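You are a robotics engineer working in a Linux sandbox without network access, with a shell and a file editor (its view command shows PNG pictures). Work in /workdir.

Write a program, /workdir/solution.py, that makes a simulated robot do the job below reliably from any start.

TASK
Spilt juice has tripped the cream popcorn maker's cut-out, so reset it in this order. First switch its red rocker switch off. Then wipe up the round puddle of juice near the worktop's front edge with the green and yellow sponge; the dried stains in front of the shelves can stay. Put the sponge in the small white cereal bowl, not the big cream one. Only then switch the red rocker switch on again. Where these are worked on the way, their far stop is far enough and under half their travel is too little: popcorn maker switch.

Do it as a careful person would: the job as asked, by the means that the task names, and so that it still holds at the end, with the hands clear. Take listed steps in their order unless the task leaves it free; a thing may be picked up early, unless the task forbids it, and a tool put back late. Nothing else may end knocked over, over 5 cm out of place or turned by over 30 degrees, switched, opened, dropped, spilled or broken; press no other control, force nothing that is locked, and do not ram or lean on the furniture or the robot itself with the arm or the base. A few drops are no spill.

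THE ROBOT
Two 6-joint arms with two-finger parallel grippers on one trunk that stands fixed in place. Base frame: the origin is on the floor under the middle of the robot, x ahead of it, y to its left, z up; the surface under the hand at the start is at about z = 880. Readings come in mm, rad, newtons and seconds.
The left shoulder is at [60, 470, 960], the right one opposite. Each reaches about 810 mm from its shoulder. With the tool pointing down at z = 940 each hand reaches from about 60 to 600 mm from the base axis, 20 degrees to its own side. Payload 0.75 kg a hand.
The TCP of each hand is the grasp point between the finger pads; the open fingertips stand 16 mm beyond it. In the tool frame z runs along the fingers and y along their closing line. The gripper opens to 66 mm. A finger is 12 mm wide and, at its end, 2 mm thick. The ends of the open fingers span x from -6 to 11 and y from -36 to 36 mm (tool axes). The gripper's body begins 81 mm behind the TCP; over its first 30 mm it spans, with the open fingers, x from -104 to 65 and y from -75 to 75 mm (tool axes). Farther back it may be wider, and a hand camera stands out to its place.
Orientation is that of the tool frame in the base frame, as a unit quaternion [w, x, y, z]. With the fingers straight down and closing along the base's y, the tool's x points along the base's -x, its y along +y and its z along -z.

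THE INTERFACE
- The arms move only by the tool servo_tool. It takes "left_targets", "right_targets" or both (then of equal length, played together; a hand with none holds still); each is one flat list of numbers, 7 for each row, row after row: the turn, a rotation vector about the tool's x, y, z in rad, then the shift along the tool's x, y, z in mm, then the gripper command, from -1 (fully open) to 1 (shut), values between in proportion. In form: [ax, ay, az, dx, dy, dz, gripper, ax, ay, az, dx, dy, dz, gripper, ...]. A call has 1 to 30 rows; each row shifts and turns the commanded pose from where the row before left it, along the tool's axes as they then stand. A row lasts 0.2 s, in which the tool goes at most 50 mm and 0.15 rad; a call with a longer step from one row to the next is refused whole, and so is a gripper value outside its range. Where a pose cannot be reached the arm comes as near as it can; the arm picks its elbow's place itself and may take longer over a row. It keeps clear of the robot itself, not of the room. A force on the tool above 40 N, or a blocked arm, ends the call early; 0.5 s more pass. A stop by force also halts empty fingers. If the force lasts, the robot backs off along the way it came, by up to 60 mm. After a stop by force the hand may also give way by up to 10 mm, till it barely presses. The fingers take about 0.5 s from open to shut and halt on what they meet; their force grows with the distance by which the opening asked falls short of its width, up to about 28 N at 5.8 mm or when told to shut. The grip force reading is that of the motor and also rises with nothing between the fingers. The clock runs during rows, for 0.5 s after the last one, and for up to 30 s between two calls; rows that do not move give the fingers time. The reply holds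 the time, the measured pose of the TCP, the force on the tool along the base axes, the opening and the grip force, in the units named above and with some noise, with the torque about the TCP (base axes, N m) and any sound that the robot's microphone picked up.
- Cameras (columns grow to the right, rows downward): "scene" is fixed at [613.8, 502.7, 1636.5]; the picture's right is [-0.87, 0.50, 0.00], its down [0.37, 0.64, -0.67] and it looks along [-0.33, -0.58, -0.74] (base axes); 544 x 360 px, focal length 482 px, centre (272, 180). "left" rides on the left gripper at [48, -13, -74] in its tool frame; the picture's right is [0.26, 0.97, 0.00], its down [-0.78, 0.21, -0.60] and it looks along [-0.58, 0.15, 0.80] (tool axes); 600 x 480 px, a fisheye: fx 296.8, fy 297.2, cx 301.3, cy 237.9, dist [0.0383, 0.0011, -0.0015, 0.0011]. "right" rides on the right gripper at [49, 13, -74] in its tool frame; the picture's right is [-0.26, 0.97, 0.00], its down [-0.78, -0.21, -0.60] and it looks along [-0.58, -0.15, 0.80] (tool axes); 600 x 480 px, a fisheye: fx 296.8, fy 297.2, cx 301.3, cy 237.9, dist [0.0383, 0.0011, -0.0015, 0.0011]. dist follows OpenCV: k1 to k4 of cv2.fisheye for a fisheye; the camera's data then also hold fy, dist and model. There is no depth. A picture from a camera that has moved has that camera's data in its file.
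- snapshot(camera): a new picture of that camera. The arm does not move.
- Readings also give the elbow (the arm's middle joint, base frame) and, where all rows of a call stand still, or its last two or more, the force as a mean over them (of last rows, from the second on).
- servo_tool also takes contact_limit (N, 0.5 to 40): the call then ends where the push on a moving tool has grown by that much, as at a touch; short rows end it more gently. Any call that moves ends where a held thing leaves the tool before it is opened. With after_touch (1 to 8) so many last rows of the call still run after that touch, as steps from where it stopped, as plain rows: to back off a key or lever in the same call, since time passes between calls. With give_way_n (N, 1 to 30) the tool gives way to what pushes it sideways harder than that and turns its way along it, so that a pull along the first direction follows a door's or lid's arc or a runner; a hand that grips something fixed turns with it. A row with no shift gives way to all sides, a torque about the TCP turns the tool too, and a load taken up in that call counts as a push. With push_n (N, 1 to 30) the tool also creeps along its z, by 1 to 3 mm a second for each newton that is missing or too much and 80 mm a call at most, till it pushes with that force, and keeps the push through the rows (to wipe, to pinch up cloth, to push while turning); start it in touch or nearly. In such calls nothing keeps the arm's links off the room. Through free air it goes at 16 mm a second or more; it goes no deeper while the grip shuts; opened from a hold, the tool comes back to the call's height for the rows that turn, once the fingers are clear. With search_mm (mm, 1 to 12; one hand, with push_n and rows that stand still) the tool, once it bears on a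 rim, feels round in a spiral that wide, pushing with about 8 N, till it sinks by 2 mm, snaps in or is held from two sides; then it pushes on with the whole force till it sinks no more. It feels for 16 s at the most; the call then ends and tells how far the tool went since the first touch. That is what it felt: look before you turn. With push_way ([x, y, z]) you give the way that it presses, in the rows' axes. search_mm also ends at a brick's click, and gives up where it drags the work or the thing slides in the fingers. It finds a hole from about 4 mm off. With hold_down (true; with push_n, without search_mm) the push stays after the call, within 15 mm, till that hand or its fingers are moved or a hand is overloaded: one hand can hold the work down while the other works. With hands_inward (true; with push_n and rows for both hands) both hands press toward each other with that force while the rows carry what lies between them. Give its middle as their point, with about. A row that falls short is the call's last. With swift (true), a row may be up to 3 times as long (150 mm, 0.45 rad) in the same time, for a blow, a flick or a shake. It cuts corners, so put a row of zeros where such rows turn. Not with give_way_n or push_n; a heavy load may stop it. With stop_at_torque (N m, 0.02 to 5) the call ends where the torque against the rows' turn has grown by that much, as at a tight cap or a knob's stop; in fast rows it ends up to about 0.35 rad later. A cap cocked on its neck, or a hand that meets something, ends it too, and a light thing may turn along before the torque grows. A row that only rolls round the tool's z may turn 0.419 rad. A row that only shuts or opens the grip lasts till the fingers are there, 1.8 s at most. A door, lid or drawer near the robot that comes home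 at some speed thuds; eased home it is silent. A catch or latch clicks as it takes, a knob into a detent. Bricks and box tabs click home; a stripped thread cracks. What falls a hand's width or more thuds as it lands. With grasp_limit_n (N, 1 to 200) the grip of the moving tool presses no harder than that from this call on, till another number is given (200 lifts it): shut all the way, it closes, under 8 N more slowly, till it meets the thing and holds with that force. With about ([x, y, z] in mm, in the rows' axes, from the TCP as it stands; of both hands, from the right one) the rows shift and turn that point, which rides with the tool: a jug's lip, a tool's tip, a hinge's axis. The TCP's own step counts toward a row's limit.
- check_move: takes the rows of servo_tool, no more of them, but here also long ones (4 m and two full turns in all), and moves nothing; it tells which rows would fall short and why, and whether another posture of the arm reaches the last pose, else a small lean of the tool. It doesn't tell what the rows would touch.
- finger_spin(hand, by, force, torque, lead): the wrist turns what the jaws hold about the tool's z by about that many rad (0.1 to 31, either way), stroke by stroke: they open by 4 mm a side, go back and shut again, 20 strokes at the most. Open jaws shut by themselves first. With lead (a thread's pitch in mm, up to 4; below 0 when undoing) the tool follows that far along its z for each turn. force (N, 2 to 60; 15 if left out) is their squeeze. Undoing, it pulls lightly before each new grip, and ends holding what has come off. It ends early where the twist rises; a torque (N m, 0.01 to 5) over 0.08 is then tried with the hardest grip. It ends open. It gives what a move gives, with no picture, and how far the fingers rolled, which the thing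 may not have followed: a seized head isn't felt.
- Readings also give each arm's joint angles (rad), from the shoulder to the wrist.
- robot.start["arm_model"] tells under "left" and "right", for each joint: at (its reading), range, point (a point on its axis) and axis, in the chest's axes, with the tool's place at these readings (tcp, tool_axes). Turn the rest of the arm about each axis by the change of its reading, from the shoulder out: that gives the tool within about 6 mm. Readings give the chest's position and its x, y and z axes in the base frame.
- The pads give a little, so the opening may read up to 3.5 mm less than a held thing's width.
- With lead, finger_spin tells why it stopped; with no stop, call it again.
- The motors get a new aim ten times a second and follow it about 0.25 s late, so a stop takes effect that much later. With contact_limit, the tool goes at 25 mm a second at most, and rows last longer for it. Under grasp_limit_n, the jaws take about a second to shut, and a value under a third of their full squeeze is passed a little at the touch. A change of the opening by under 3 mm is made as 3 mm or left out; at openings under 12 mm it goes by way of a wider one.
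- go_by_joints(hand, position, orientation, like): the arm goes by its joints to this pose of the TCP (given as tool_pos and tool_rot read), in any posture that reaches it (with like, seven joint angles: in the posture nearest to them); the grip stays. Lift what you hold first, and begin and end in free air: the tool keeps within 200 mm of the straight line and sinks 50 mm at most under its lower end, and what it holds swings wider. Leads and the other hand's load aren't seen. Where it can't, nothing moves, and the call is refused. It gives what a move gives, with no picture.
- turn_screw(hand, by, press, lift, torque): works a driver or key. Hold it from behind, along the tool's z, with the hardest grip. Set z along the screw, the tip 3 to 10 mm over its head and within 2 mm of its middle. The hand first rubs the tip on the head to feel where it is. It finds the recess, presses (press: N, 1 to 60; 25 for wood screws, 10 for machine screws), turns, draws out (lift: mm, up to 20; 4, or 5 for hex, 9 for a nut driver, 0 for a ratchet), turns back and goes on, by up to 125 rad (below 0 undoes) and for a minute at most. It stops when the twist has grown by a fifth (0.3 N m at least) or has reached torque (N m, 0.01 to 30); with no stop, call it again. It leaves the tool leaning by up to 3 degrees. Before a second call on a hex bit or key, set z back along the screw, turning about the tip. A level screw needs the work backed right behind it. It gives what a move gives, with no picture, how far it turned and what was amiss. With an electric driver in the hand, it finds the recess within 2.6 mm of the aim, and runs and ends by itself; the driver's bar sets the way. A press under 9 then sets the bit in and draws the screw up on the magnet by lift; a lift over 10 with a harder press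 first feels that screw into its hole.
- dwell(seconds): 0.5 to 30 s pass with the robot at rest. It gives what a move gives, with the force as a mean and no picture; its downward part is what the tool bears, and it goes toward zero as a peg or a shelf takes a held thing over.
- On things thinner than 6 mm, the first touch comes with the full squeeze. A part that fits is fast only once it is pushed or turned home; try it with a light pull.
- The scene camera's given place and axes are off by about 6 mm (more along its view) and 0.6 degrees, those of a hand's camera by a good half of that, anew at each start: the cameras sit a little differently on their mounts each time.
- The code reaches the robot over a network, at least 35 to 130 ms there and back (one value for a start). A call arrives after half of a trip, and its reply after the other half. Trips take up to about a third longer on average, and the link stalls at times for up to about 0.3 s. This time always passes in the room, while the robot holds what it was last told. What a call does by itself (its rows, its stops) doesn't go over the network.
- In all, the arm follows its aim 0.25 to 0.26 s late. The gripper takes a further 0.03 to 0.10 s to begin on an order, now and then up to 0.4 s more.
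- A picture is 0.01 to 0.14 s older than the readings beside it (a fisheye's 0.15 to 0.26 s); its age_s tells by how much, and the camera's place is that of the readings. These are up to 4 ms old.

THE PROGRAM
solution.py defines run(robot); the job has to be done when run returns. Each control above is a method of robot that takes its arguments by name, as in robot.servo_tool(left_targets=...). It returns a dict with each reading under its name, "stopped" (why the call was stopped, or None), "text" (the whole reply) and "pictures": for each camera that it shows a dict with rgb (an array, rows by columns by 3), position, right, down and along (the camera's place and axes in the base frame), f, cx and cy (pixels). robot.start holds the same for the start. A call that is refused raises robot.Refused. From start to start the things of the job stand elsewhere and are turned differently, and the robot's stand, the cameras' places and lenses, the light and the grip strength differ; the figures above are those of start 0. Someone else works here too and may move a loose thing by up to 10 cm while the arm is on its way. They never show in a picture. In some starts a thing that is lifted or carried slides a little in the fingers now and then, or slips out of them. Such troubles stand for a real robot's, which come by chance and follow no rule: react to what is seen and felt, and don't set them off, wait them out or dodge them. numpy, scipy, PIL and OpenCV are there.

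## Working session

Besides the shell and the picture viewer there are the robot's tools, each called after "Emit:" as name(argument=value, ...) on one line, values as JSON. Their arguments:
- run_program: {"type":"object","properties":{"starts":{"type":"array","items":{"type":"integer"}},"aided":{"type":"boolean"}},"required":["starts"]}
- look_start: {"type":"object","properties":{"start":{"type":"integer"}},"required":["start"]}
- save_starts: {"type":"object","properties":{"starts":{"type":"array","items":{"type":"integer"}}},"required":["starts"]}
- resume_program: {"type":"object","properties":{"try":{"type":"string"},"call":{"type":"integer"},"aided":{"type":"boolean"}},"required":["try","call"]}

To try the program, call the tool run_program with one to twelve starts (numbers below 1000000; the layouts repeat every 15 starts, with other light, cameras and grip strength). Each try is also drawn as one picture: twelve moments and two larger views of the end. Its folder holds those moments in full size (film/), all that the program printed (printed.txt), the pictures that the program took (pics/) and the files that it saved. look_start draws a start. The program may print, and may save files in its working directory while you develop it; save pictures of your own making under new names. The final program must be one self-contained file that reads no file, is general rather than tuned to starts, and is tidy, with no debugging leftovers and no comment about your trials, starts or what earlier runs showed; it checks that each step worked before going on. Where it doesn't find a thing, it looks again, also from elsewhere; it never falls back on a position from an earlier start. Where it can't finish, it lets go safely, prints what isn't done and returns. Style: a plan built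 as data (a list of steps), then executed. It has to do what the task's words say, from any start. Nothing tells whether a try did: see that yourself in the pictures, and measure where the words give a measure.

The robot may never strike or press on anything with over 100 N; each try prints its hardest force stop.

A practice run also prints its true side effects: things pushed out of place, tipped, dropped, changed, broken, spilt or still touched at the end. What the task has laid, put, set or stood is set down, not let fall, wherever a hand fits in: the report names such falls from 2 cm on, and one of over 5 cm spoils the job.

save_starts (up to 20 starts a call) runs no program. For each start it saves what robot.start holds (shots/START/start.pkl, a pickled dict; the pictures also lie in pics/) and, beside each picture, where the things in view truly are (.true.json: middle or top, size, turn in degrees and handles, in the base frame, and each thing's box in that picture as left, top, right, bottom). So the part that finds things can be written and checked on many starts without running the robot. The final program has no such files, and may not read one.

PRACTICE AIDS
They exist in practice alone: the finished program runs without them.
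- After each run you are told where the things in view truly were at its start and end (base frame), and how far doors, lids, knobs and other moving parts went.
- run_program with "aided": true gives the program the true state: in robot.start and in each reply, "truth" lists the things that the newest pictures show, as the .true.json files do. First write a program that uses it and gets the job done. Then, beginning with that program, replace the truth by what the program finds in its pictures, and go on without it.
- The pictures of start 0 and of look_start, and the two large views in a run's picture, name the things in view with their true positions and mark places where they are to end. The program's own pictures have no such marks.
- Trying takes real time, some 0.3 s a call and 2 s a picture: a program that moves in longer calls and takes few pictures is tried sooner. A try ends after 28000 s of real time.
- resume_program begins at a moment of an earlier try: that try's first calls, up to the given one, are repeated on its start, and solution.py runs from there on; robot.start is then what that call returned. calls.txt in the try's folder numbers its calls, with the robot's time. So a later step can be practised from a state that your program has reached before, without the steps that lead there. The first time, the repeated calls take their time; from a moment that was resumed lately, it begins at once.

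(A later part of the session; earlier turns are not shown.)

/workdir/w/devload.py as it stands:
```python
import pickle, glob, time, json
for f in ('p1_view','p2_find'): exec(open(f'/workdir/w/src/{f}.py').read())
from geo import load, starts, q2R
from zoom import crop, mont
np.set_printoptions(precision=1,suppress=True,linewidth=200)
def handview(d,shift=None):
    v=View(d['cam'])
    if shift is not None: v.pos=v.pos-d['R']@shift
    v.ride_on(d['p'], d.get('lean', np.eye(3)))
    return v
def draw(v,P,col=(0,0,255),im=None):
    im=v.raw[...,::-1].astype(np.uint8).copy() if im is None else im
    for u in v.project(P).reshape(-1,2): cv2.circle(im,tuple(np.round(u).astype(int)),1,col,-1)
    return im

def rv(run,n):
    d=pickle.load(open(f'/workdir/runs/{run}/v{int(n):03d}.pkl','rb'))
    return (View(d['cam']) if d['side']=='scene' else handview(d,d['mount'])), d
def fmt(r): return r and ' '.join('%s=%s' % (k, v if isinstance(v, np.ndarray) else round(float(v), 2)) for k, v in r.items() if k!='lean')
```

```bash
sed -n 900,1391p /workdir/solution.py
```

```text
            self.bowl = by_scene
            return scene
        if by_hand is None:
            return None
        if by_scene is not None:
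            self.scene_error += (by_scene - by_hand) * LEVEL
        self.bowl = by_hand
        return view

    def inspect_bowl(self):
        return self.search("cereal bowl", self.see_bowl, self.close_views(self.bowl))

    def look_round(self):
        for arm in self.arms:
            arm.park()
            arm.look()
        self.locate_switch()
        self.locate_bowl()
        self.inspect_bowl()
        rough = self.search("puddle", find_puddle, self.views(self.arms))
        self.puddle = self.search("puddle", find_puddle, self.close_views(rough["middle"]))
        self.juice = self.puddle["middle"] = (rough["middle"] + self.puddle["middle"]) / 2
        self.sponge = {"top": self.search("sponge", spot_sponge, self.views(self.arms))}

    def all_found(self):
        return all(thing is not None for thing in (self.switch, self.puddle, self.sponge, self.bowl))

    # ---- room for the hand

    def fixtures(self):
        """The popcorn maker and what stands round it, as upright posts (x, y, top, radius)."""
        x, y, _ = self.switch["pivot"] + 73 * heading(self.switch["yaw"])
        return np.array(list(KEEP_OUT.values())) + [x, y, WORKTOP, 0]

    def bowl_post(self):
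        return np.array([[*self.bowl[:2], WORKTOP + BOWL_HEIGHT, BOWL_RADIUS]])

    def obstacles(self):
        return np.r_[self.fixtures(), self.bowl_post()]

    def ease(self, arm, bottom, yaw, tilt, play=0.0, rise=40.0, bowl=True):
        """How easily the arm holds the sponge so, `play` to any side and `rise` higher; below 0 it can't."""
        tcp, axes = holding_pose(bottom, yaw, tilt)
        balls = np.r_[hand_balls(tcp, axes), [[*(bottom + 16 * UP + s * heading(yaw)), 30] for s in (-18, 18)]]
        room = clearance(balls, self.obstacles() if bowl else self.fixtures()) - play
        reach = arm.spare_reach(tcp + rise * UP, axes) - play
        twist = abs(wrapped(yaw - arm.bearing(bottom)))
        return min(room, ENOUGH) + min(reach, ENOUGH) + 3 * min(room, reach, 0) - ENOUGH - 4 * twist ** 2 - 12 * tilt

    def best_yaw(self, arm, bottom, tilt, yaws=None, **options):
        yaws = arm.bearing(bottom) + np.radians(np.arange(-75, 76, 15)) if yaws is None else yaws
        return max((self.ease(arm, bottom, yaw, tilt, **options), yaw) for yaw in yaws)

    def at_sponge(self, arm, tilt):
        return self.best_yaw(arm, on_worktop(self.sponge["top"]), tilt, self.sponge["yaw"] + np.array([0, np.pi]))

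    def at_juice(self, arm, tilt):
        return self.best_yaw(arm, on_worktop(self.juice), tilt, play=WIPE_RADIUS, rise=10)

    def at_bowl(self, arm, tilt):
        return self.best_yaw(arm, on_worktop(self.bowl, BOWL_REST), tilt, rise=25, bowl=False)

    # ---- the switch

    def see_switch(self):
        found = find_switch(self.right.look(), self.switch["yaw"])
        self.switch = found or self.switch
        return found

    def follow_switch(self):
        before = self.switch["pivot"]
        if not (self.see_switch() or self.see_switch()) or np.linalg.norm(self.switch["pivot"] - before) > 20:
            raise Setback("the switch is no longer where it was")

    def press_pose(self, on, back, swing, tilt):
        """The TCP, true attitude and way of a press on the rocker's raised end, `back` mm short of it."""
        press, yaw = PRESSES[on], self.switch["yaw"]
        face = rocker_axes(yaw, -np.sign(press.aim) * ROCKER_TILT)
        way = heading(yaw - VEER) * np.cos(press.climb) + UP * np.sin(press.climb)
        axes = attitude(yaw + swing, tilt)
        spot = self.switch["pivot"] + face @ [press.aim, -1.5, ROCKER[2]]
        return spot - back * way - axes @ [TIP_FAR, 0, TIP_END], axes, way

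    def press_stance(self, on):
        """The swing and tilt of the hand, as near to the best ones as room and reach allow."""
        best = PRESSES[on].tilt
        sponge = [[*self.sponge["top"][:2], WORKTOP + SPONGE[2], 45]]
        posts = [*self.fixtures()[2:], *self.bowl_post(), *([] if on else sponge)]

        def merit(stance):
            poses = [self.press_pose(on, back, *stance)[:2] for back in (-10, 45)]
            room = min(12, *(clearance(hand_balls(*pose)[2:], posts) for pose in poses))
            reach = min(self.right.spare_reach(*poses[0]), 0)
            return room + 2 * reach - 15 * abs(stance[0]) - 40 * abs(stance[1] - best)

        swings, tilts = np.radians([0, -10, 10, -20, 20, -30, 30]), best + np.radians([0, -5, 5])
        return max(itertools.product(swings, tilts), key=merit)

    def switch_is(self, on):
        """Looks at the rocker from some 10 cm before and above it."""
        arm = self.right
        arm.open_to(OPENING)
        for _ in range(3):
            yaw, pivot = self.switch["yaw"], self.switch["pivot"]
            arm.settle(pivot - 120 * heading(yaw) + 75 * UP, attitude(yaw, np.radians(50)), within=10)
            if not self.see_switch():
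                arm.park()
                self.locate_switch()
            elif np.linalg.norm(self.switch["pivot"] - pivot) < 25:
                return self.switch["on"] == on
        raise Setback("the switch can't be made out from close by")

    def work_switch(self, on):
        """Lines the fingertips up with the rocker's raised end and taps it; a slow push would tip the light maker."""
        if self.switch_is(on):
            return
        arm, stance = self.right, self.press_stance(on)
        for back, above in ((55, 25), (35, 0)):
            tcp, axes, _ = self.press_pose(on, back, *stance)
            arm.move(tcp + above * UP, self.switch["lean"] @ axes, pace=15)
            self.follow_switch()
        for attempt in range(12):
            tcp, axes, way = self.press_pose(on, 17, *stance)
            arm.run_up(tcp, self.switch["lean"] @ axes, way)
            self.follow_switch()
            ahead = self.press_pose(on, 0, *stance)[0] - arm.tcp
            if np.linalg.norm(np.cross(ahead, way)) < 1.5 + 0.1 * attempt:
                break
        else:
            raise Setback("the fingers won't line up with the switch")
        arm.open_to(0)
        stroke = np.r_[0, 0, 0, way @ arm.axes]
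        arm.send([(ahead @ way + PRESSES[on].depth) * stroke, STILL, STILL, *[-15 * stroke] * 4])

    # ---- picking the sponge up

    def poke(self, place):
        """Brings the shut fingertips of the best-placed hand down to this point; returns that arm."""
        options = []
        for (arm, tilt), twist in itertools.product(self.ways, np.radians(np.arange(-90, 91, 30))):
            tcp, axes = holding_pose(place - HOLD_HEIGHT * UP, arm.bearing(place) + twist, tilt)
            room = clearance(hand_balls(tcp, axes, 0)[2:], self.obstacles())
            ease = min(room, arm.spare_reach(tcp + 80 * UP, axes), 10) - 3 * tilt - twist ** 2
            options.append((ease, arm, tcp, axes))
        ease, arm, tcp, axes = max(options, key=lambda option: option[0])
        if ease < CRAMPED:
            raise Setback("no hand can get at the sponge")
        arm.open_to(0)
        arm.move(tcp + 80 * UP, axes)
        arm.move(tcp, axes, pace=8)
        return arm

    def drag_free(self, spot, swing):
        """Presses the shut fingertips on the sponge and draws it toward the open worktop, which lays it flat."""
        def openness(yaw):
            halfway, end = (spot * LEVEL + share * DRAG * heading(yaw) for share in (0.5, 1))
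            return min(clearance([[*halfway, 0]], self.obstacles()), 70) - 0.2 * distances(end, self.puddle["middle"])

        spot = self.place_sponge(spot)
        way = heading(max(np.radians(np.arange(0, 360, 20)), key=openness) + swing)
        arm = self.poke(on_worktop(spot, SPONGE[2] - 2))
        arm.rub([DRAG / 12 * way] * 12, 1)
        arm.withdraw()

    def sight_sponge(self, arm, again=False):
        """Looks at the sponge under the hand; tells how far it lies from where it was taken to be."""
        found = follow_sponge(arm.look(), self.sponge) if again else find_sponge(arm.look(), self.sponge["top"])
        if found is None:
            return np.inf
        moved = distances(found["top"], self.sponge["top"])
        self.sponge, arm.lean = found, found["lean"]
        return moved

    def along_sponge(self, yaw):
        """The heading along the sponge that is nearest to `yaw`."""
        return yaw + wrapped(2 * (self.sponge["yaw"] - yaw)) / 2

    def flank(self, grasp):
        """The middle of the top edge that the first finger passes, and the ways along it, out from it and up."""
        ways = turn(self.along_sponge(grasp.yaw) * UP) * [1, grasp.side, 1]
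        return self.sponge["top"] + SPONGE[1] / 2 * ways[:, 1], ways

    def flank_pose(self, arm, grasp, out, up):
        """The pose, as read, that has the first fingertip so far out from that edge and above it."""
        edge, ways = self.flank(grasp)
        axes = turn(-grasp.side * ROLL * ways[:, 0]) @ attitude(self.along_sponge(grasp.yaw), grasp.tilt)
        return edge + ways @ [-3, out, up] - axes @ grasp.fingertip, arm.lean @ axes

    def sight_fingertip(self, arm, grasp):
        """Looks how far the first fingertip is along that edge, out from it and above it."""
        if self.sight_sponge(arm, again=True) > 20:
            raise Setback("the sponge is no longer where it was")
        edge, ways = self.flank(grasp)
        return (arm.tcp + arm.lean.T @ arm.axes @ grasp.fingertip - edge) @ ways

    def hover_over_sponge(self, arm, tilt):
        """Brings the open fingers just over the sponge, the first one well clear of its flank; returns the grasp."""
        for height in (85, 100, 75, 90):
            ease, yaw = self.at_sponge(arm, tilt)
            if ease < 2 * CRAMPED:
                raise Setback("the hand has no room at the sponge")
            tcp, axes = holding_pose(on_worktop(self.sponge["top"], height) - 25 * heading(yaw), yaw, tilt)
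            arm.settle(tcp, arm.lean @ axes, within=10)
            if self.sight_sponge(arm) < 30:
                break
        else:
            raise Setback("the sponge is not under the hand")
        side = np.sign(wrapped(yaw - arm.bearing(self.sponge["top"]))) or 1
        grasp = Grasp(yaw, tilt, side, np.array([TIP_NEAR, side * OPENING / 2, TIP_END]))
        arm.move(*self.flank_pose(arm, grasp, 6, 35), pace=12)
        self.sight_fingertip(arm, grasp)
        for _ in range(6):
            arm.run_up(*self.flank_pose(arm, grasp, 6, 7), -UP)
            along, out, up = self.sight_fingertip(arm, grasp)
            twist = Rotation.from_matrix(arm.axes.T @ self.flank_pose(arm, grasp, 0, 0)[1]).magnitude()
            if abs(along + 3) < 7 and 3.5 < out < 10 and up > -3 and twist < 0.05:
                return grasp
        raise Setback("the fingers won't line up with the sponge")

    def sink(self, arm, grasp, place, depth):
        """Lowers the first fingertip from `place` to this depth; returns its new place."""
        for _ in range(5):
            if place[2] < 2 - depth:
                return place
            arm.nudge(-(depth + place[2]) * UP)
            place = self.sight_fingertip(arm, grasp)
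        raise Setback("a finger has caught on the sponge")

    def straddle(self, arm, grasp):
        """The fingers barely span the sponge: one goes down beside it and pushes it, then the other swings down."""
        lean, (along, out, _) = arm.lean, self.flank(grasp)[1].T
        try:
            place = self.sink(arm, grasp, self.sight_fingertip(arm, grasp), PUSH_DEPTH)
            before = self.sponge["top"]
            for _ in range(4):
                arm.nudge(-(3 + place[1]) * out)
                place = self.sight_fingertip(arm, grasp)
                if (before - self.sponge["top"]) @ out > 1.5 and place[1] < 4:
                    break
            arm.nudge(-(GRIP_DEPTH + place[2]) * UP, 0.8 * ROLL * grasp.side * along, grasp.fingertip)
            self.sink(arm, grasp, self.sight_fingertip(arm, grasp), GRIP_DEPTH)
            if Rotation.from_matrix(arm.lean.T @ lean).magnitude() > np.radians(4):
                raise Setback("a finger has tipped the sponge")
        finally:
            arm.lean = lean

    def pick_up(self, arm, tilt):
        arm.open_to(OPENING)
        grasp = self.hover_over_sponge(arm, tilt)
        try:
            self.straddle(arm, grasp)
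            arm.open_to(SQUEEZED)
            if arm.squeeze < 1.7 * LEAST_SQUEEZE:
                raise Setback("the fingers did not close on the sponge")
        except Setback:
            self.let_go(arm, WORKTOP)
            raise
        tcp, axes = holding_pose(on_worktop(self.sponge["top"]), self.along_sponge(grasp.yaw), tilt)
        arm.hold = Hold(self.along_sponge(grasp.yaw), tilt, arm.tcp[2] - tcp[2])
        arm.move(arm.tcp + 25 * UP, pace=10)

    # ---- carrying it and putting it down

    def bring(self, arm, bottom, within=5.0, pace=10.0):
        """Moves the held sponge's underside straight to `bottom`."""
        tcp, axes = holding_pose(bottom + arm.hold.sag * UP, arm.hold.yaw, arm.hold.tilt)
        arm.settle(tcp, arm.lean @ axes, within, pace)

    def carry(self, arm, place, yaw):
        """Takes the held sponge over `place`: low down, unless the bowl is there or on the way."""
        self.track_bowl()
        start = arm.tcp + TIP_END * arm.axes[:, 2]
        way = [[*(start + share * (place - start))[:2], 0, SPONGE[0] / 2 + 25] for share in np.linspace(0, 1, 15)]
        height = 25 if clearance(way, self.bowl_post()) > 0 else BOWL_HEIGHT + 30
        if start[2] - HOLD_HEIGHT < WORKTOP + height - 10:
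            self.bring(arm, on_worktop(start, height), within=10, pace=15)
        arm.hold = arm.hold._replace(yaw=yaw)
        self.bring(arm, on_worktop(place, height), within=8, pace=20)

    def set_down(self, arm, bottom):
        self.bring(arm, bottom + (LAST_GAP + 12) * UP)
        self.bring(arm, bottom + LAST_GAP * UP, within=4, pace=6)
        self.let_go(arm, bottom[2])

    def comes_free(self, arm, top, axes):
        """Opens and lifts the hand; tells whether the sponge stays behind, and so recedes in the hand's picture."""
        arm.open_to(OPENING)
        shapes = []
        for height in (20, 40):
            arm.move(top + height * UP, axes, pace=8)
            shapes.append(sponge_shape(arm.look()))
        return (shapes[0] & shapes[1]).mean() < max(0.87 * shapes[0].mean(), 0.06)

    def let_go(self, arm, level):
        """A sponge that clings to one finger is pinned on `level` by the other, and the first is drawn out of it."""
        arm.hold = None
        top, axes = np.r_[arm.tcp[:2], level + SPONGE[2] + TIP_END], arm.axes
        for depth, side in PINNINGS:
            if self.comes_free(arm, top, axes):
                return
            arm.open_to(SQUEEZED)
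            arm.move(top - min(depth, level + SPONGE[2] - WORKTOP - 10) * UP, pace=8)
            if side:
                arm.nudge(0 * UP, side * ROCK * unit(np.cross(UP, axes[:, 1])), [0, side * SQUEEZED / 2, TIP_END])
        if not self.comes_free(arm, top, axes):
            raise Setback("the sponge clings to the fingers")

    def lay_down(self, arm, taking=lambda bottom, yaw: ENOUGH):
        """Lays the held sponge on a free, dry spot, well back from the front edge and easy for `taking`."""
        def merit(option):
            if self.juice is not None and distances(option[0], self.juice) < 95:
                return -np.inf
            eases = self.ease(arm, *option, arm.hold.tilt), taking(*option)
            return min(eases) + 0.2 * sum(eases) + 5 * min(eases[0], 0)

        self.track_bowl()
        spots = map(on_worktop, itertools.product(self.puddle["middle"][0] + np.arange(-50, 101, 25),
                                                  np.arange(-150, 151, 30)))
        bottom, yaw = max(itertools.product(spots, -arm.sign * np.radians([0, 30, 60, 75, 90, 120])), key=merit)
        self.carry(arm, bottom, yaw)
        self.set_down(arm, bottom)
        arm.park()

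    def pass_over(self, giver, use):
        """Lays the held sponge where it can be taken in a way that suits its use."""
        best = sorted(((use(*way)[0], *way) for way in self.ways), key=lambda option: -option[0])[:4]
        self.lay_down(giver, lambda bottom, yaw: max(
            min(self.best_yaw(arm, bottom, tilt, [yaw, yaw + np.pi], rise=60)[0], ease) for ease, arm, tilt in best))

    def fetch_sponge(self, use):
        """Gets the sponge into a hand well placed for `use`, and if it can be for the bowl too; returns that arm."""
        def merit(way):
            taking, using = self.at_sponge(*way)[0], use(*way)[0]
            if min(taking, using) < CRAMPED:
                return min(taking, 10) + 20 * way[1] - 100
            one_hand = way[1] < STEEP and min(taking, using, self.at_bowl(*way)[0]) > 0
            return min(taking, using) + ENOUGH * one_hand

        for _ in range(3):
            arm = self.holder()
            if arm and use(arm, arm.hold.tilt)[0] > min(0, max(use(*way)[0] for way in self.ways) + CRAMPED):
                return arm
            if arm:
                self.pass_over(arm, use)
            self.locate_sponge()
            arm, tilt = max(self.ways, key=merit)
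            self.pick_up(arm, tilt)
            if use(arm, tilt)[0] > CRAMPED:
                return arm
        raise Setback("no hand can take the sponge there")

    # ---- wiping

    def wipe(self):
        """Presses the sponge on the juice and rubs round it three times."""
        arm = self.fetch_sponge(self.at_juice)
        self.carry(arm, self.juice, self.at_juice(arm, arm.hold.tilt)[1])
        self.bring(arm, on_worktop(self.juice), within=8, pace=8)
        angles = np.arange(0, 6 * np.pi + 0.01, np.pi / 6)
        radii = WIPE_RADIUS * np.minimum(np.minimum(angles, angles[::-1]) / (np.pi / 2), 1)
        path = np.array([radius * heading(angle) for radius, angle in zip(radii, angles)])
        arm.rub(np.diff(path, axis=0), min(1 + self.wipes, 4))
        self.wipes += 1
        pressed = arm.tcp[2] - holding_pose(self.juice, arm.hold.yaw, arm.hold.tilt)[0][2]
        arm.hold = arm.hold._replace(sag=min(arm.hold.sag, pressed + SPRING))
        self.bring(arm, on_worktop(self.juice, 25), within=8, pace=12)

    def worktop_is_dry(self):
        """Moves the sponge aside and has the other hand look where the puddle was; what is left is the next aim."""
        arm, middle = self.holder(), self.puddle["middle"]
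        self.carry(arm, middle + [-20, arm.sign * 150, 0], arm.hold.yaw)
        for view in itertools.chain(self.close_views(middle), self.glances([])):
            juice, points = juice_map(view)
            beyond = distances(points, middle) - self.puddle["radius"]
            wet = ((beyond < 40) & (juice > 0.5)).astype(np.uint8)
            wet = cv2.morphologyEx(wet, cv2.MORPH_OPEN, np.ones((2, 2))) > 0
            if wet.sum() * CELL ** 2 > DROP * self.wipes:
                self.juice = points[wet].mean(axis=0)
                return False
            if np.isnan(juice[beyond < 25]).mean() < 0.1:
                self.juice = None
                return True
        return False

    # ---- the bowl

    def bowl_is_below(self, arm):
        """Looks for the bowl under the held sponge, else from farther back; tells whether it has kept its place."""
        before, seen = self.bowl, self.see_bowl(arm.look())
        if not seen:
            self.carry(arm, before - 150 * heading(arm.bearing(before)), arm.hold.yaw)
            self.locate_bowl()
        if distances(self.bowl, before) > BOWL_PLAY:
            return False
        if not seen:
            self.carry(arm, self.bowl, arm.hold.yaw)
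        return True

    def lower_into_bowl(self, arm):
        """Lowers the sponge past the rim, with an eye on the bowl; tells whether that stayed under it."""
        for height in (BOWL_HEIGHT + 12, BOWL_HEIGHT - 8):
            if not self.bowl_is_below(arm):
                return False
            self.bring(arm, on_worktop(self.bowl, height), pace=6)
        return self.bowl_is_below(arm)

    def sponge_over_bowl(self):
        """The least share of the sponge that a hand's and the fixed camera show inside the rim; 0 if it is away."""
        views = self.inspect_bowl(), self.scene()
        return min(filter(None, (share_in_bowl(view, self.bowl) for view in views)), default=0)

    def push_off_rim(self):
        """Sweeps the shut fingertips over the rim where the sponge lies on it, toward the bowl's middle."""
        way = unit((self.bowl - self.place_sponge(self.bowl)) * LEVEL)
        arm = self.poke(on_worktop(self.bowl - (BOWL_RADIUS + 70) * way, BOWL_HEIGHT + SPONGE[2] / 2))
        arm.move(arm.tcp + 100 * way, pace=8)
        arm.withdraw()

    def put_in_bowl(self):
        """Sets the sponge down in the bowl, unless it has slipped and fallen there."""
        if not self.holder():
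            self.track_bowl()
            share = self.sponge_over_bowl()
            if 0 < share < IN_BOWL:
                self.push_off_rim()
            if share:
                return
        for _ in range(6):
            arm = self.fetch_sponge(self.at_bowl)
            self.carry(arm, self.bowl, self.at_bowl(arm, arm.hold.tilt)[1])
            if self.lower_into_bowl(arm):
                self.set_down(arm, on_worktop(self.bowl, BOWL_REST))
                return
        raise Setback("the hand won't line up with the bowl")

    def sponge_is_in_bowl(self):
        return self.sponge_over_bowl() >= IN_BOWL

    # ---- starting afresh, and ending

    def clear_hands(self):
        """Lays the sponge down, if it is held, and parks both hands open."""
        if self.holder():
            self.lay_down(self.holder())
        for arm in self.arms:
            arm.open_to(OPENING)
            arm.park()


# --------------------------------------------------------------------------- the plan

Step = namedtuple("Step", "name act check arguments tries")

PLAN = [
    Step("find the switch, the puddle, the sponge and the bowl", Job.look_round, Job.all_found, (), 3),
    Step("switch the popcorn maker off", Job.work_switch, Job.switch_is, (False,), 5),
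    Step("wipe up the puddle", Job.wipe, Job.worktop_is_dry, (), 8),
    Step("put the sponge in the cereal bowl", Job.put_in_bowl, Job.sponge_is_in_bowl, (), 8),
    Step("switch the popcorn maker on", Job.work_switch, Job.switch_is, (True,), 5),
]


def carry_out(job, step):
    """Does one step till its check holds; tells whether it did."""
    troubled = False
    for _ in range(step.tries):
        try:
            if troubled:
                job.clear_hands()
            step.act(job, *step.arguments)
            if step.check(job, *step.arguments):
                return True
            print(f"{step.name}: not done yet")
            troubled = False
        except (Setback, job.robot.Refused, ValueError) as trouble:
            print(f"{step.name}: {trouble}")
            troubled = True
    return False


def run(robot):
    job = Job(robot)
    for number, step in enumerate(PLAN):
        if not carry_out(job, step):
            print("Not done: " + "; ".join(left.name for left in PLAN[number:]))
            break
        print(f"{step.name}: done")
    for _ in range(3):
        try:
            return job.clear_hands()
        except (Setback, robot.Refused) as trouble:
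            print(f"clear the hands: {trouble}")
```

Emit:
run_program(starts=[73,74,75,76,77,78,79,80,81,82,83,84], aided=false)

```text
start 73: the program ran to its end; ended at 262 s after 183 calls; force stops 0; side effects: none; picture: runs/052_start73/film.png
truly, at the start (base frame, mm): popcorn maker switch middle [572.0, -110.0, 932.0], turned to 12.0 degrees (shut -12.0, open 12.0); sponge middle [287.0, -143.0, 896.0]; cereal bowl middle [495.0, 163.0, 914.0], turned 36.0 degrees; dispenser knob middle [418.0, -406.0, 1031.0], turned to -0.0 degrees (shut 0.0, open 360.0); dispenser lid middle [470.0, -420.0, 1259.0], turned -105.0 degrees; cereal dispenser middle [480.0, -423.0, 1060.0], turned -105.0 degrees; popcorn maker hood middle [650.0, -69.0, 1117.0], turned 180.0 degrees; jar lid middle [550.0, 320.0, 972.0], turned -80.0 degrees; popping corn jar middle [550.0, 320.0, 927.0], turned -80.0 degrees
truly, at the end (base frame, mm): popcorn maker switch middle [574.0, -110.0, 932.0], turned to 12.0 degrees (shut -12.0, open 12.0); sponge middle [494.0, 165.0, 921.0]; cereal bowl middle [495.0, 163.0, 914.0], turned 36.0 degrees; dispenser knob middle [418.0, -406.0, 1031.0], turned to -0.0 degrees (shut 0.0, open 360.0); dispenser lid middle [470.0, -420.0, 1259.0], turned -105.0 degrees; cereal dispenser middle [480.0, -423.0, 1060.0], turned -105.0 degrees; jar lid middle [550.0, 320.0, 972.0], turned -80.0 degrees; popping corn jar middle [550.0, 320.0, 927.0], turned -80.0 degrees; popcorn maker hood middle [653.0, -69.0, 1117.0], turned 180.0 degrees; popcorn maker middle [651.0, -110.0, 971.0], turned 180.0 degrees
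truly, parts that move: popcorn maker switch turns from -12 (shut) to 12 (open) degrees: 12 at the start, -12 to 12 on the way, 12 at the end; dispenser knob turns from 0 (shut) to 360 (open) degrees: -0 at the start, -0 to -0 on the way, -0 at the end; dial turns from 0 (shut) to 355 (open) degrees: 0 at the start, 0 to 0 on the way, 0 at the end
find the switch, the puddle, the sponge and the bowl: done
switch the popcorn maker off: done
wipe up the puddle: done
put the sponge in the cereal bowl: done
switch the popcorn maker on: done

start 74: the program ran to its end; ended at 276 s after 183 calls; force stops 0; side effects: none; picture: runs/052_start74/film.png
truly, at the start (base frame, mm): popcorn maker switch middle [572.0, -160.0, 932.0], turned to 12.0 degrees (shut -12.0, open 12.0); sponge middle [274.0, -213.0, 896.0]; cereal bowl middle [468.0, 124.0, 914.0], turned -110.0 degrees; dispenser knob middle [418.0, -456.0, 1031.0], turned to -0.0 degrees (shut 0.0, open 360.0); cereal dispenser middle [480.0, -473.0, 1060.0], turned -105.0 degrees; popcorn maker hood middle [650.0, -119.0, 1117.0], turned -180.0 degrees; jar lid middle [550.0, 270.0, 972.0], turned -80.0 degrees; popcorn maker middle [648.0, -160.0, 971.0], turned -180.0 degrees; popping corn jar middle [550.0, 270.0, 927.0], turned -80.0 degrees
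truly, at the end (base frame, mm): popcorn maker switch middle [572.0, -160.0, 932.0], turned to 12.0 degrees (shut -12.0, open 12.0); sponge middle [468.0, 126.0, 921.0]; cereal bowl middle [468.0, 124.0, 914.0], turned -110.0 degrees; dispenser knob middle [418.0, -456.0, 1031.0], turned to -0.0 degrees (shut 0.0, open 360.0); jar lid middle [550.0, 270.0, 972.0], turned -80.0 degrees; dispenser lid middle [470.0, -470.0, 1259.0], turned -105.0 degrees; cereal dispenser middle [480.0, -473.0, 1060.0], turned -105.0 degrees; popping corn jar middle [550.0, 270.0, 927.0], turned -80.0 degrees; popcorn maker hood middle [651.0, -119.0, 1117.0], turned -180.0 degrees; popcorn maker middle [649.0, -160.0, 971.0], turned -180.0 degrees
truly, parts that move: popcorn maker switch turns from -12 (shut) to 12 (open) degrees: 12 at the start, -12 to 12 on the way, 12 at the end; dispenser knob turns from 0 (shut) to 360 (open) degrees: -0 at the start, -0 to -0 on the way, -0 at the end; dial turns from 0 (shut) to 355 (open) degrees: 0 at the start, 0 to 0 on the way, 0 at the end
find the switch, the puddle, the sponge and the bowl: done
switch the popcorn maker off: done
wipe up the puddle: done
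put the sponge in the cereal bowl: done
switch the popcorn maker on: done

start 75: the program ran to its end; ended at 270 s after 192 calls; force stops 0; side effects: none; picture: runs/052_start75/film.png
truly, at the start (base frame, mm): popcorn maker switch middle [572.0, -110.0, 932.0], turned to 12.0 degrees (shut -12.0, open 12.0); sponge middle [431.0, -191.0, 896.0]; cereal bowl middle [465.0, 167.0, 914.0], turned -119.0 degrees; dispenser knob middle [418.0, -406.0, 1031.0], turned to -0.0 degrees (shut 0.0, open 360.0); cereal dispenser middle [480.0, -423.0, 1060.0], turned -105.0 degrees; popcorn maker hood middle [650.0, -69.0, 1117.0], turned 180.0 degrees; popcorn maker middle [648.0, -110.0, 971.0], turned 180.0 degrees; jar lid middle [550.0, 320.0, 972.0], turned -80.0 degrees; popping corn jar middle [550.0, 320.0, 927.0], turned -80.0 degrees
truly, at the end (base frame, mm): popcorn maker switch middle [574.0, -107.0, 932.0], turned to 12.0 degrees (shut -12.0, open 12.0); sponge middle [465.0, 177.0, 922.0]; cereal bowl middle [465.0, 167.0, 914.0], turned -119.0 degrees; dispenser knob middle [418.0, -406.0, 1031.0], turned to -0.0 degrees (shut 0.0, open 360.0); cereal dispenser middle [480.0, -423.0, 1060.0], turned -105.0 degrees; jar lid middle [550.0, 320.0, 972.0], turned -80.0 degrees; popping corn jar middle [550.0, 320.0, 927.0], turned -80.0 degrees; popcorn maker hood middle [654.0, -68.0, 1117.0], turned 178.0 degrees; popcorn maker middle [651.0, -109.0, 971.0], turned 178.0 degrees
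truly, parts that move: popcorn maker switch turns from -12 (shut) to 12 (open) degrees: 12 at the start, -12 to 12 on the way, 12 at the end; dispenser knob turns from 0 (shut) to 360 (open) degrees: -0 at the start, -0 to -0 on the way, -0 at the end; dial turns from 0 (shut) to 355 (open) degrees: 0 at the start, 0 to 0 on the way, 0 at the end
find the switch, the puddle, the sponge and the bowl: done
switch the popcorn maker off: done
wipe up the puddle: done
put the sponge in the cereal bowl: done
switch the popcorn maker on: done

start 76: the program ran to its end; ended at 270 s after 187 calls; force stops 0; side effects: none; picture: runs/052_start76/film.png
truly, at the start (base frame, mm): popcorn maker switch middle [622.0, -110.0, 932.0], turned to 12.0 degrees (shut -12.0, open 12.0); sponge middle [430.0, -160.0, 896.0]; cereal bowl middle [381.0, 197.0, 914.0], turned -132.0 degrees; dispenser knob middle [468.0, -406.0, 1031.0], turned to -0.0 degrees (shut 0.0, open 360.0); dispenser lid middle [520.0, -420.0, 1259.0], turned -105.0 degrees; cereal dispenser middle [530.0, -423.0, 1060.0], turned -105.0 degrees; popcorn maker hood middle [700.0, -69.0, 1117.0], turned -180.0 degrees; jar lid middle [600.0, 320.0, 972.0], turned -80.0 degrees; popcorn maker middle [698.0, -110.0, 971.0], turned -180.0 degrees
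truly, at the end (base frame, mm): popcorn maker switch middle [626.0, -105.0, 932.0], turned to 12.0 degrees (shut -12.0, open 12.0); sponge middle [380.0, 198.0, 921.0]; cereal bowl middle [381.0, 197.0, 914.0], turned -132.0 degrees; dispenser knob middle [468.0, -406.0, 1031.0], turned to -0.0 degrees (shut 0.0, open 360.0); cereal dispenser middle [530.0, -423.0, 1060.0], turned -105.0 degrees; jar lid middle [600.0, 320.0, 972.0], turned -80.0 degrees; popping corn jar middle [600.0, 320.0, 927.0], turned -80.0 degrees
truly, parts that move: popcorn maker switch turns from -12 (shut) to 12 (open) degrees: 12 at the start, -12 to 12 on the way, 12 at the end; dispenser knob turns from 0 (shut) to 360 (open) degrees: -0 at the start, -0 to -0 on the way, -0 at the end; top right pantry counter drawer slides from 0 (shut) to 705 (open) mm: 0 at the start, 0 to 0 on the way, 0 at the end; dial turns from 0 (shut) to 355 (open) degrees: 0 at the start, 0 to 0 on the way, 0 at the end
find the switch, the puddle, the sponge and the bowl: done
switch the popcorn maker off: done
wipe up the puddle: done
put the sponge in the cereal bowl: done
switch the popcorn maker on: done

start 77: the program ran to its end; ended at 253 s after 177 calls; force stops 0; side effects: none; picture: runs/052_start77/film.png
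truly, at the start (base frame, mm): popcorn maker switch middle [572.0, -10.0, 932.0], turned to 12.0 degrees (shut -12.0, open 12.0); sponge middle [273.0, -66.0, 896.0]; cereal bowl middle [538.0, 230.0, 914.0], turned -141.0 degrees; dispenser knob middle [418.0, -306.0, 1031.0], turned to -0.0 degrees (shut 0.0, open 360.0); dispenser lid middle [470.0, -320.0, 1259.0], turned -105.0 degrees; cereal dispenser middle [480.0, -323.0, 1060.0], turned -105.0 degrees; jar lid middle [550.0, 420.0, 972.0], turned -80.0 degrees; popcorn maker hood middle [650.0, 31.0, 1117.0], turned -180.0 degrees; popping corn jar middle [550.0, 420.0, 927.0], turned -80.0 degrees; popcorn maker middle [648.0, -10.0, 971.0], turned -180.0 degrees
truly, at the end (base frame, mm): popcorn maker switch middle [573.0, -7.0, 932.0], turned to 12.0 degrees (shut -12.0, open 12.0); sponge middle [536.0, 226.0, 921.0]; cereal bowl middle [538.0, 230.0, 914.0], turned -141.0 degrees; dispenser knob middle [418.0, -306.0, 1031.0], turned to -0.0 degrees (shut 0.0, open 360.0); dispenser lid middle [470.0, -320.0, 1259.0], turned -105.0 degrees; cereal dispenser middle [480.0, -323.0, 1060.0], turned -105.0 degrees; jar lid middle [550.0, 420.0, 972.0], turned -80.0 degrees; popping corn jar middle [550.0, 420.0, 927.0], turned -80.0 degrees; popcorn maker hood middle [653.0, 32.0, 1117.0], turned 179.0 degrees
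truly, parts that move: popcorn maker switch turns from -12 (shut) to 12 (open) degrees: 12 at the start, -12 to 12 on the way, 12 at the end; dispenser knob turns from 0 (shut) to 360 (open) degrees: -0 at the start, -0 to -0 on the way, -0 at the end; dial turns from 0 (shut) to 355 (open) degrees: 0 at the start, 0 to 0 on the way, 0 at the end
find the switch, the puddle, the sponge and the bowl: done
switch the popcorn maker off: done
wipe up the puddle: done
put the sponge in the cereal bowl: done
switch the popcorn maker on: done

start 78: the program ran to its end; ended at 266 s after 185 calls; force stops 0; side effects: none; picture: runs/052_start78/film.png
truly, at the start (base frame, mm): popcorn maker switch middle [572.0, -110.0, 932.0], turned to 12.0 degrees (shut -12.0, open 12.0); sponge middle [429.0, -172.0, 896.0]; cereal bowl middle [452.0, 140.0, 914.0], turned 17.0 degrees; dispenser knob middle [418.0, -406.0, 1031.0], turned to -0.0 degrees (shut 0.0, open 360.0); dispenser lid middle [470.0, -420.0, 1259.0], turned -105.0 degrees; cereal dispenser middle [480.0, -423.0, 1060.0], turned -105.0 degrees; jar lid middle [550.0, 320.0, 972.0], turned -80.0 degrees; popcorn maker hood middle [650.0, -69.0, 1117.0], turned 180.0 degrees; popping corn jar middle [550.0, 320.0, 927.0], turned -80.0 degrees; popcorn maker middle [648.0, -110.0, 971.0], turned 180.0 degrees
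truly, at the end (base frame, mm): popcorn maker switch middle [574.0, -110.0, 932.0], turned to 12.0 degrees (shut -12.0, open 12.0); sponge middle [451.0, 141.0, 921.0]; cereal bowl middle [452.0, 140.0, 914.0], turned 17.0 degrees; dispenser knob middle [418.0, -406.0, 1031.0], turned to -0.0 degrees (shut 0.0, open 360.0); dispenser lid middle [470.0, -420.0, 1259.0], turned -105.0 degrees; cereal dispenser middle [480.0, -423.0, 1060.0], turned -105.0 degrees; jar lid middle [550.0, 320.0, 972.0], turned -80.0 degrees; popping corn jar middle [550.0, 320.0, 927.0], turned -80.0 degrees; popcorn maker hood middle [653.0, -69.0, 1117.0], turned -180.0 degrees; popcorn maker middle [651.0, -110.0, 971.0], turned -180.0 degrees
truly, parts that move: popcorn maker switch turns from -12 (shut) to 12 (open) degrees: 12 at the start, -12 to 12 on the way, 12 at the end; dispenser knob turns from 0 (shut) to 360 (open) degrees: -0 at the start, -0 to -0 on the way, -0 at the end; dial turns from 0 (shut) to 355 (open) degrees: 0 at the start, 0 to 0 on the way, 0 at the end
find the switch, the puddle, the sponge and the bowl: done
switch the popcorn maker off: done
wipe up the puddle: done
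put the sponge in the cereal bowl: done
switch the popcorn maker on: done

start 79: the program ran to its end; ended at 289 s after 203 calls; force stops 0; side effects: none; picture: runs/052_start79/film.png
truly, at the start (base frame, mm): popcorn maker switch middle [622.0, -110.0, 932.0], turned to 12.0 degrees (shut -12.0, open 12.0); sponge middle [324.0, -216.0, 896.0]; cereal bowl middle [544.0, 149.0, 914.0], turned -164.0 degrees; dispenser knob middle [468.0, -406.0, 1031.0], turned to -0.0 degrees (shut 0.0, open 360.0); dispenser lid middle [520.0, -420.0, 1259.0], turned -105.0 degrees; cereal dispenser middle [530.0, -423.0, 1060.0], turned -105.0 degrees; popcorn maker hood middle [700.0, -69.0, 1117.0], turned -180.0 degrees; jar lid middle [600.0, 320.0, 972.0], turned -80.0 degrees; popping corn jar middle [600.0, 320.0, 927.0], turned -80.0 degrees
truly, at the end (base frame, mm): popcorn maker switch middle [623.0, -111.0, 932.0], turned to 12.0 degrees (shut -12.0, open 12.0); sponge middle [543.0, 151.0, 921.0]; cereal bowl middle [544.0, 149.0, 914.0], turned -164.0 degrees; dispenser knob middle [468.0, -406.0, 1031.0], turned to -0.0 degrees (shut 0.0, open 360.0); dispenser lid middle [520.0, -420.0, 1259.0], turned -105.0 degrees; cereal dispenser middle [530.0, -423.0, 1060.0], turned -105.0 degrees; jar lid middle [600.0, 320.0, 972.0], turned -80.0 degrees; popping corn jar middle [600.0, 320.0, 927.0], turned -80.0 degrees; popcorn maker hood middle [701.0, -70.0, 1117.0], turned -180.0 degrees
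truly, parts that move: popcorn maker switch turns from -12 (shut) to 12 (open) degrees: 12 at the start, -12 to 12 on the way, 12 at the end; dispenser knob turns from 0 (shut) to 360 (open) degrees: -0 at the start, -0 to -0 on the way, -0 at the end; dial turns from 0 (shut) to 355 (open) degrees: 0 at the start, 0 to 0 on the way, 0 at the end; top right pantry counter drawer slides from 0 (shut) to 705 (open) mm: 0 at the start, 0 to 0 on the way, 0 at the end
find the switch, the puddle, the sponge and the bowl: done
switch the popcorn maker off: done
wipe up the puddle: done
put the sponge in the cereal bowl: done
switch the popcorn maker on: done

start 80: the program ran to its end; ended at 259 s after 178 calls; force stops 0; side effects: none; picture: runs/052_start80/film.png
truly, at the start (base frame, mm): popcorn maker switch middle [572.0, -160.0, 932.0], turned to 12.0 degrees (shut -12.0, open 12.0); sponge middle [412.0, -287.0, 896.0]; cereal bowl middle [467.0, 109.0, 914.0], turned -21.0 degrees; dispenser knob middle [418.0, -456.0, 1031.0], turned to -0.0 degrees (shut 0.0, open 360.0); dispenser lid middle [470.0, -470.0, 1259.0], turned -105.0 degrees; cereal dispenser middle [480.0, -473.0, 1060.0], turned -105.0 degrees; jar lid middle [550.0, 270.0, 972.0], turned -80.0 degrees; popcorn maker hood middle [650.0, -119.0, 1117.0], turned 180.0 degrees; popping corn jar middle [550.0, 270.0, 927.0], turned -80.0 degrees; popcorn maker middle [648.0, -160.0, 971.0], turned 180.0 degrees
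truly, at the end (base frame, mm): popcorn maker switch middle [574.0, -162.0, 932.0], turned to 12.0 degrees (shut -12.0, open 12.0); sponge middle [468.0, 111.0, 921.0]; cereal bowl middle [467.0, 109.0, 914.0], turned -21.0 degrees; dispenser knob middle [418.0, -456.0, 1031.0], turned to -0.0 degrees (shut 0.0, open 360.0); jar lid middle [550.0, 270.0, 972.0], turned -80.0 degrees; dispenser lid middle [470.0, -470.0, 1259.0], turned -105.0 degrees; popping corn jar middle [550.0, 270.0, 927.0], turned -80.0 degrees; cereal dispenser middle [480.0, -473.0, 1060.0], turned -105.0 degrees; popcorn maker hood middle [651.0, -120.0, 1117.0], turned -179.0 degrees; popcorn maker middle [650.0, -161.0, 971.0], turned -179.0 degrees
truly, parts that move: popcorn maker switch turns from -12 (shut) to 12 (open) degrees: 12 at the start, -12 to 12 on the way, 12 at the end; dispenser knob turns from 0 (shut) to 360 (open) degrees: -0 at the start, -0 to -0 on the way, -0 at the end; dial turns from 0 (shut) to 355 (open) degrees: 0 at the start, 0 to 0 on the way, 0 at the end
find the switch, the puddle, the sponge and the bowl: done
switch the popcorn maker off: done
wipe up the puddle: done
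put the sponge in the cereal bowl: done
switch the popcorn maker on: done

start 81: the program ran to its end; ended at 214 s after 143 calls; force stops 0; side effects: none; picture: runs/052_start81/film.png
truly, at the start (base frame, mm): popcorn maker switch middle [622.0, -160.0, 932.0], turned to 12.0 degrees (shut -12.0, open 12.0); sponge middle [504.0, -210.0, 896.0]; cereal bowl middle [382.0, 69.0, 914.0], turned 1.0 degrees; dispenser knob middle [468.0, -456.0, 1031.0], turned to -0.0 degrees (shut 0.0, open 360.0); dispenser lid middle [520.0, -470.0, 1259.0], turned -105.0 degrees; cereal dispenser middle [530.0, -473.0, 1060.0], turned -105.0 degrees; jar lid middle [600.0, 270.0, 972.0], turned -80.0 degrees; popcorn maker hood middle [700.0, -119.0, 1117.0], turned -180.0 degrees; popping corn jar middle [600.0, 270.0, 927.0], turned -80.0 degrees
truly, at the end (base frame, mm): popcorn maker switch middle [625.0, -158.0, 932.0], turned to 12.0 degrees (shut -12.0, open 12.0); sponge middle [383.0, 68.0, 921.0]; cereal bowl middle [382.0, 69.0, 914.0], turned 1.0 degrees; dispenser knob middle [468.0, -456.0, 1031.0], turned to -0.0 degrees (shut 0.0, open 360.0); jar lid middle [600.0, 270.0, 972.0], turned -80.0 degrees; dispenser lid middle [520.0, -470.0, 1259.0], turned -105.0 degrees; cereal dispenser middle [530.0, -473.0, 1060.0], turned -105.0 degrees; popping corn jar middle [600.0, 270.0, 927.0], turned -80.0 degrees; popcorn maker hood middle [704.0, -119.0, 1117.0], turned 179.0 degrees
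truly, parts that move: popcorn maker switch turns from -12 (shut) to 12 (open) degrees: 12 at the start, -12 to 12 on the way, 12 at the end; dispenser knob turns from 0 (shut) to 360 (open) degrees: -0 at the start, -0 to -0 on the way, -0 at the end; dial turns from 0 (shut) to 355 (open) degrees: 0 at the start, 0 to 0 on the way, 0 at the end
find the switch, the puddle, the sponge and the bowl: done
switch the popcorn maker off: done
wipe up the puddle: done
put the sponge in the cereal bowl: done
switch the popcorn maker on: done

start 82: the program ran to its end; ended at 269 s after 189 calls; force stops 0; side effects: none; picture: runs/052_start82/film.png
truly, at the start (base frame, mm): popcorn maker switch middle [622.0, -60.0, 932.0], turned to 12.0 degrees (shut -12.0, open 12.0); sponge middle [351.0, -141.0, 896.0]; cereal bowl middle [596.0, 129.0, 914.0], turned -15.0 degrees; dispenser knob middle [468.0, -356.0, 1031.0], turned to -0.0 degrees (shut 0.0, open 360.0); cereal dispenser middle [530.0, -373.0, 1060.0], turned -105.0 degrees; popcorn maker hood middle [700.0, -19.0, 1117.0], turned -180.0 degrees
truly, at the end (base frame, mm): popcorn maker switch middle [625.0, -54.0, 932.0], turned to 12.0 degrees (shut -12.0, open 12.0); sponge middle [596.0, 128.0, 921.0]; cereal bowl middle [596.0, 129.0, 914.0], turned -15.0 degrees; dispenser knob middle [468.0, -356.0, 1031.0], turned to -0.0 degrees (shut 0.0, open 360.0); dispenser lid middle [520.0, -370.0, 1259.0], turned -105.0 degrees; cereal dispenser middle [530.0, -373.0, 1060.0], turned -105.0 degrees; jar lid middle [600.0, 370.0, 972.0], turned -80.0 degrees; popping corn jar middle [600.0, 370.0, 927.0], turned -80.0 degrees
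truly, parts that move: popcorn maker switch turns from -12 (shut) to 12 (open) degrees: 12 at the start, -12 to 12 on the way, 12 at the end; dispenser knob turns from 0 (shut) to 360 (open) degrees: -0 at the start, -0 to -0 on the way, -0 at the end; dial turns from 0 (shut) to 355 (open) degrees: 0 at the start, 0 to 0 on the way, 0 at the end; top right pantry counter drawer slides from 0 (shut) to 705 (open) mm: 0 at the start, 0 to 0 on the way, 0 at the end
find the switch, the puddle, the sponge and the bowl: done
switch the popcorn maker off: done
wipe up the puddle: done
put the sponge in the cereal bowl: done
switch the popcorn maker on: done

start 83: the program ran to its end; ended at 265 s after 177 calls; force stops 0; side effects: none; picture: runs/052_start83/film.png
truly, at the start (base frame, mm): popcorn maker switch middle [622.0, -60.0, 932.0], turned to 12.0 degrees (shut -12.0, open 12.0); sponge middle [381.0, -172.0, 896.0]; cereal bowl middle [635.0, 167.0, 914.0], turned -109.0 degrees; dispenser knob middle [468.0, -356.0, 1031.0], turned to -0.0 degrees (shut 0.0, open 360.0); dispenser lid middle [520.0, -370.0, 1259.0], turned -105.0 degrees; cereal dispenser middle [530.0, -373.0, 1060.0], turned -105.0 degrees; popcorn maker hood middle [700.0, -19.0, 1117.0], turned 180.0 degrees; popcorn maker middle [698.0, -60.0, 971.0], turned 180.0 degrees; jar lid middle [600.0, 370.0, 972.0], turned -80.0 degrees
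truly, at the end (base frame, mm): popcorn maker switch middle [624.0, -56.0, 932.0], turned to 12.0 degrees (shut -12.0, open 12.0); sponge middle [639.0, 166.0, 921.0]; cereal bowl middle [635.0, 167.0, 914.0], turned -109.0 degrees; dispenser knob middle [468.0, -356.0, 1031.0], turned to -0.0 degrees (shut 0.0, open 360.0); dispenser lid middle [520.0, -370.0, 1259.0], turned -105.0 degrees; cereal dispenser middle [530.0, -373.0, 1060.0], turned -105.0 degrees; jar lid middle [600.0, 370.0, 972.0], turned -80.0 degrees; popping corn jar middle [600.0, 370.0, 927.0], turned -80.0 degrees
truly, parts that move: popcorn maker switch turns from -12 (shut) to 12 (open) degrees: 12 at the start, -12 to 12 on the way, 12 at the end; dispenser knob turns from 0 (shut) to 360 (open) degrees: -0 at the start, -0 to -0 on the way, -0 at the end; dial turns from 0 (shut) to 355 (open) degrees: 0 at the start, 0 to 0 on the way, 0 at the end; top right pantry counter drawer slides from 0 (shut) to 705 (open) mm: 0 at the start, 0 to 0 on the way, 0 at the end
find the switch, the puddle, the sponge and the bowl: done
switch the popcorn maker off: done
wipe up the puddle: done
put the sponge in the cereal bowl: done
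switch the popcorn maker on: done

start 84: the program ran to its end; ended at 281 s after 191 calls; force stops 0; side effects: none; picture: runs/052_start84/film.png
truly, at the start (base frame, mm): popcorn maker switch middle [622.0, -110.0, 932.0], turned to 12.0 degrees (shut -12.0, open 12.0); sponge middle [408.0, -222.0, 896.0]; cereal bowl middle [597.0, 91.0, 914.0], turned 20.0 degrees; dispenser knob middle [468.0, -406.0, 1031.0], turned to -0.0 degrees (shut 0.0, open 360.0); dispenser lid middle [520.0, -420.0, 1259.0], turned -105.0 degrees; jar lid middle [600.0, 320.0, 972.0], turned -80.0 degrees; cereal dispenser middle [530.0, -423.0, 1060.0], turned -105.0 degrees; popping corn jar middle [600.0, 320.0, 927.0], turned -80.0 degrees
truly, at the end (base frame, mm): popcorn maker switch middle [625.0, -107.0, 932.0], turned to 12.0 degrees (shut -12.0, open 12.0); sponge middle [596.0, 92.0, 921.0]; cereal bowl middle [597.0, 91.0, 914.0], turned 20.0 degrees; dispenser knob middle [468.0, -406.0, 1031.0], turned to -0.0 degrees (shut 0.0, open 360.0); dispenser lid middle [520.0, -420.0, 1259.0], turned -105.0 degrees; jar lid middle [600.0, 320.0, 972.0], turned -80.0 degrees; cereal dispenser middle [530.0, -423.0, 1060.0], turned -105.0 degrees; popping corn jar middle [600.0, 320.0, 927.0], turned -80.0 degrees; popcorn maker hood middle [705.0, -68.0, 1117.0], turned 178.0 degrees
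truly, parts that move: popcorn maker switch turns from -12 (shut) to 12 (open) degrees: 12 at the start, -12 to 12 on the way, 12 at the end; dispenser knob turns from 0 (shut) to 360 (open) degrees: -0 at the start, -0 to -0 on the way, -0 at the end; dial turns from 0 (shut) to 355 (open) degrees: 0 at the start, 0 to 0 on the way, 0 at the end; top right pantry counter drawer slides from 0 (shut) to 705 (open) mm: 0 at the start, 0 to 0 on the way, 0 at the end; right pantry counter cupboard door turns from 0 (shut) to 94 (open) degrees: 0 at the start, 0 to 0 on the way, 0 at the end; second right pantry counter drawer slides from 0 (shut) to 705 (open) mm: 0 at the start, 0 to 0 on the way, 0 at the end
find the switch, the puddle, the sponge and the bowl: done
switch the popcorn maker off: done
wipe up the puddle: done
put the sponge in the cereal bowl: done
switch the popcorn maker on: done
```

```bash
cd /workdir/w && cat t29.py; python3 t29.py 052; ls /workdir/runs/052_start73 /workdir/runs/052_start73/film; ls /workdir/runs/052_start73/pics | grep -v json | tr '\n' ' '
```

```text
# t29.py RUNPREFIX... : first and last scene picture round the puddle, top-down
from devload import *
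import sys,os
ims=[];names=[]
for r in sorted(sum((glob.glob('/workdir/runs/%s_start*'%p) for p in sys.argv[1:]),[])):
    fs=sorted(glob.glob(r+'/pics/*scene*.png'))
    def V(f):
        c=json.load(open(f[:-4]+'.json')); c['rgb']=cv2.imread(f)[...,::-1]; return View(c)
    a,b=V(fs[0]),V(fs[-1]); p=None
    for f in fs[:5]:
        a=V(f); p=find_puddle(a)
        if p: break
    if p is None: print(r,'no puddle in scene'); continue
    g=np.stack([*np.meshgrid(np.arange(-90,90)+p['middle'][0],np.arange(-90,90)+p['middle'][1],indexing='ij'),np.full((180,180),880.)],-1)
    im=np.concatenate([np.nan_to_num(v.sample(v.raw,v.project(g)))[::-1,::-1,::-1] for v in (a,b)],axis=1).astype(np.uint8)
    ims.append(np.ascontiguousarray(im)); names.append(r.split('start')[-1])
mont(ims,'/tmp/a.png',4,1.0,names)
/workdir/runs/052_start73:
calls.txt
film
film.png
pics
printed.txt
solution.py

/workdir/runs/052_start73/film:
00_0s.png
01_16s.png
02_31s.png
03_60s.png
04_75s.png
05_98s.png
06_120s.png
07_136s.png
08_158s.png
09_197s.png
10_225s.png
11_262s.png
000_left.png 000_right.png 000_scene.png 006_right.png 010_left.png 011_scene.png 013_right.png 014_scene.png 017_left.png 020_scene.png 021_scene.png 024_right.png 027_scene.png 030_right.png 034_right.png 037_right.png 041_right.png 045_right.png 048_right.png 057_right.png 061_scene.png 062_scene.png 065_right.png 069_right.png 073_right.png 075_right.png 078_right.png 082_right.png 085_right.png 089_right.png 092_right.png 096_scene.png 104_scene.png 109_left.png 111_scene.png 112_scene.png 120_right.png 124_right.png 127_scene.png 128_scene.png 131_left.png 135_left.png 138_left.png 140_left.png 144_left.png 147_left.png 150_left.png 153_left.png 157_scene.png 161_left.png 162_scene.png 165_left.png 166_scene.png 169_left.png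 170_scene.png 176_left.png 180_left.png 183_left.png 185_scene.png 186_scene.png 189_right.png 192_right.png 196_right.png 199_right.png 207_right.png 
```

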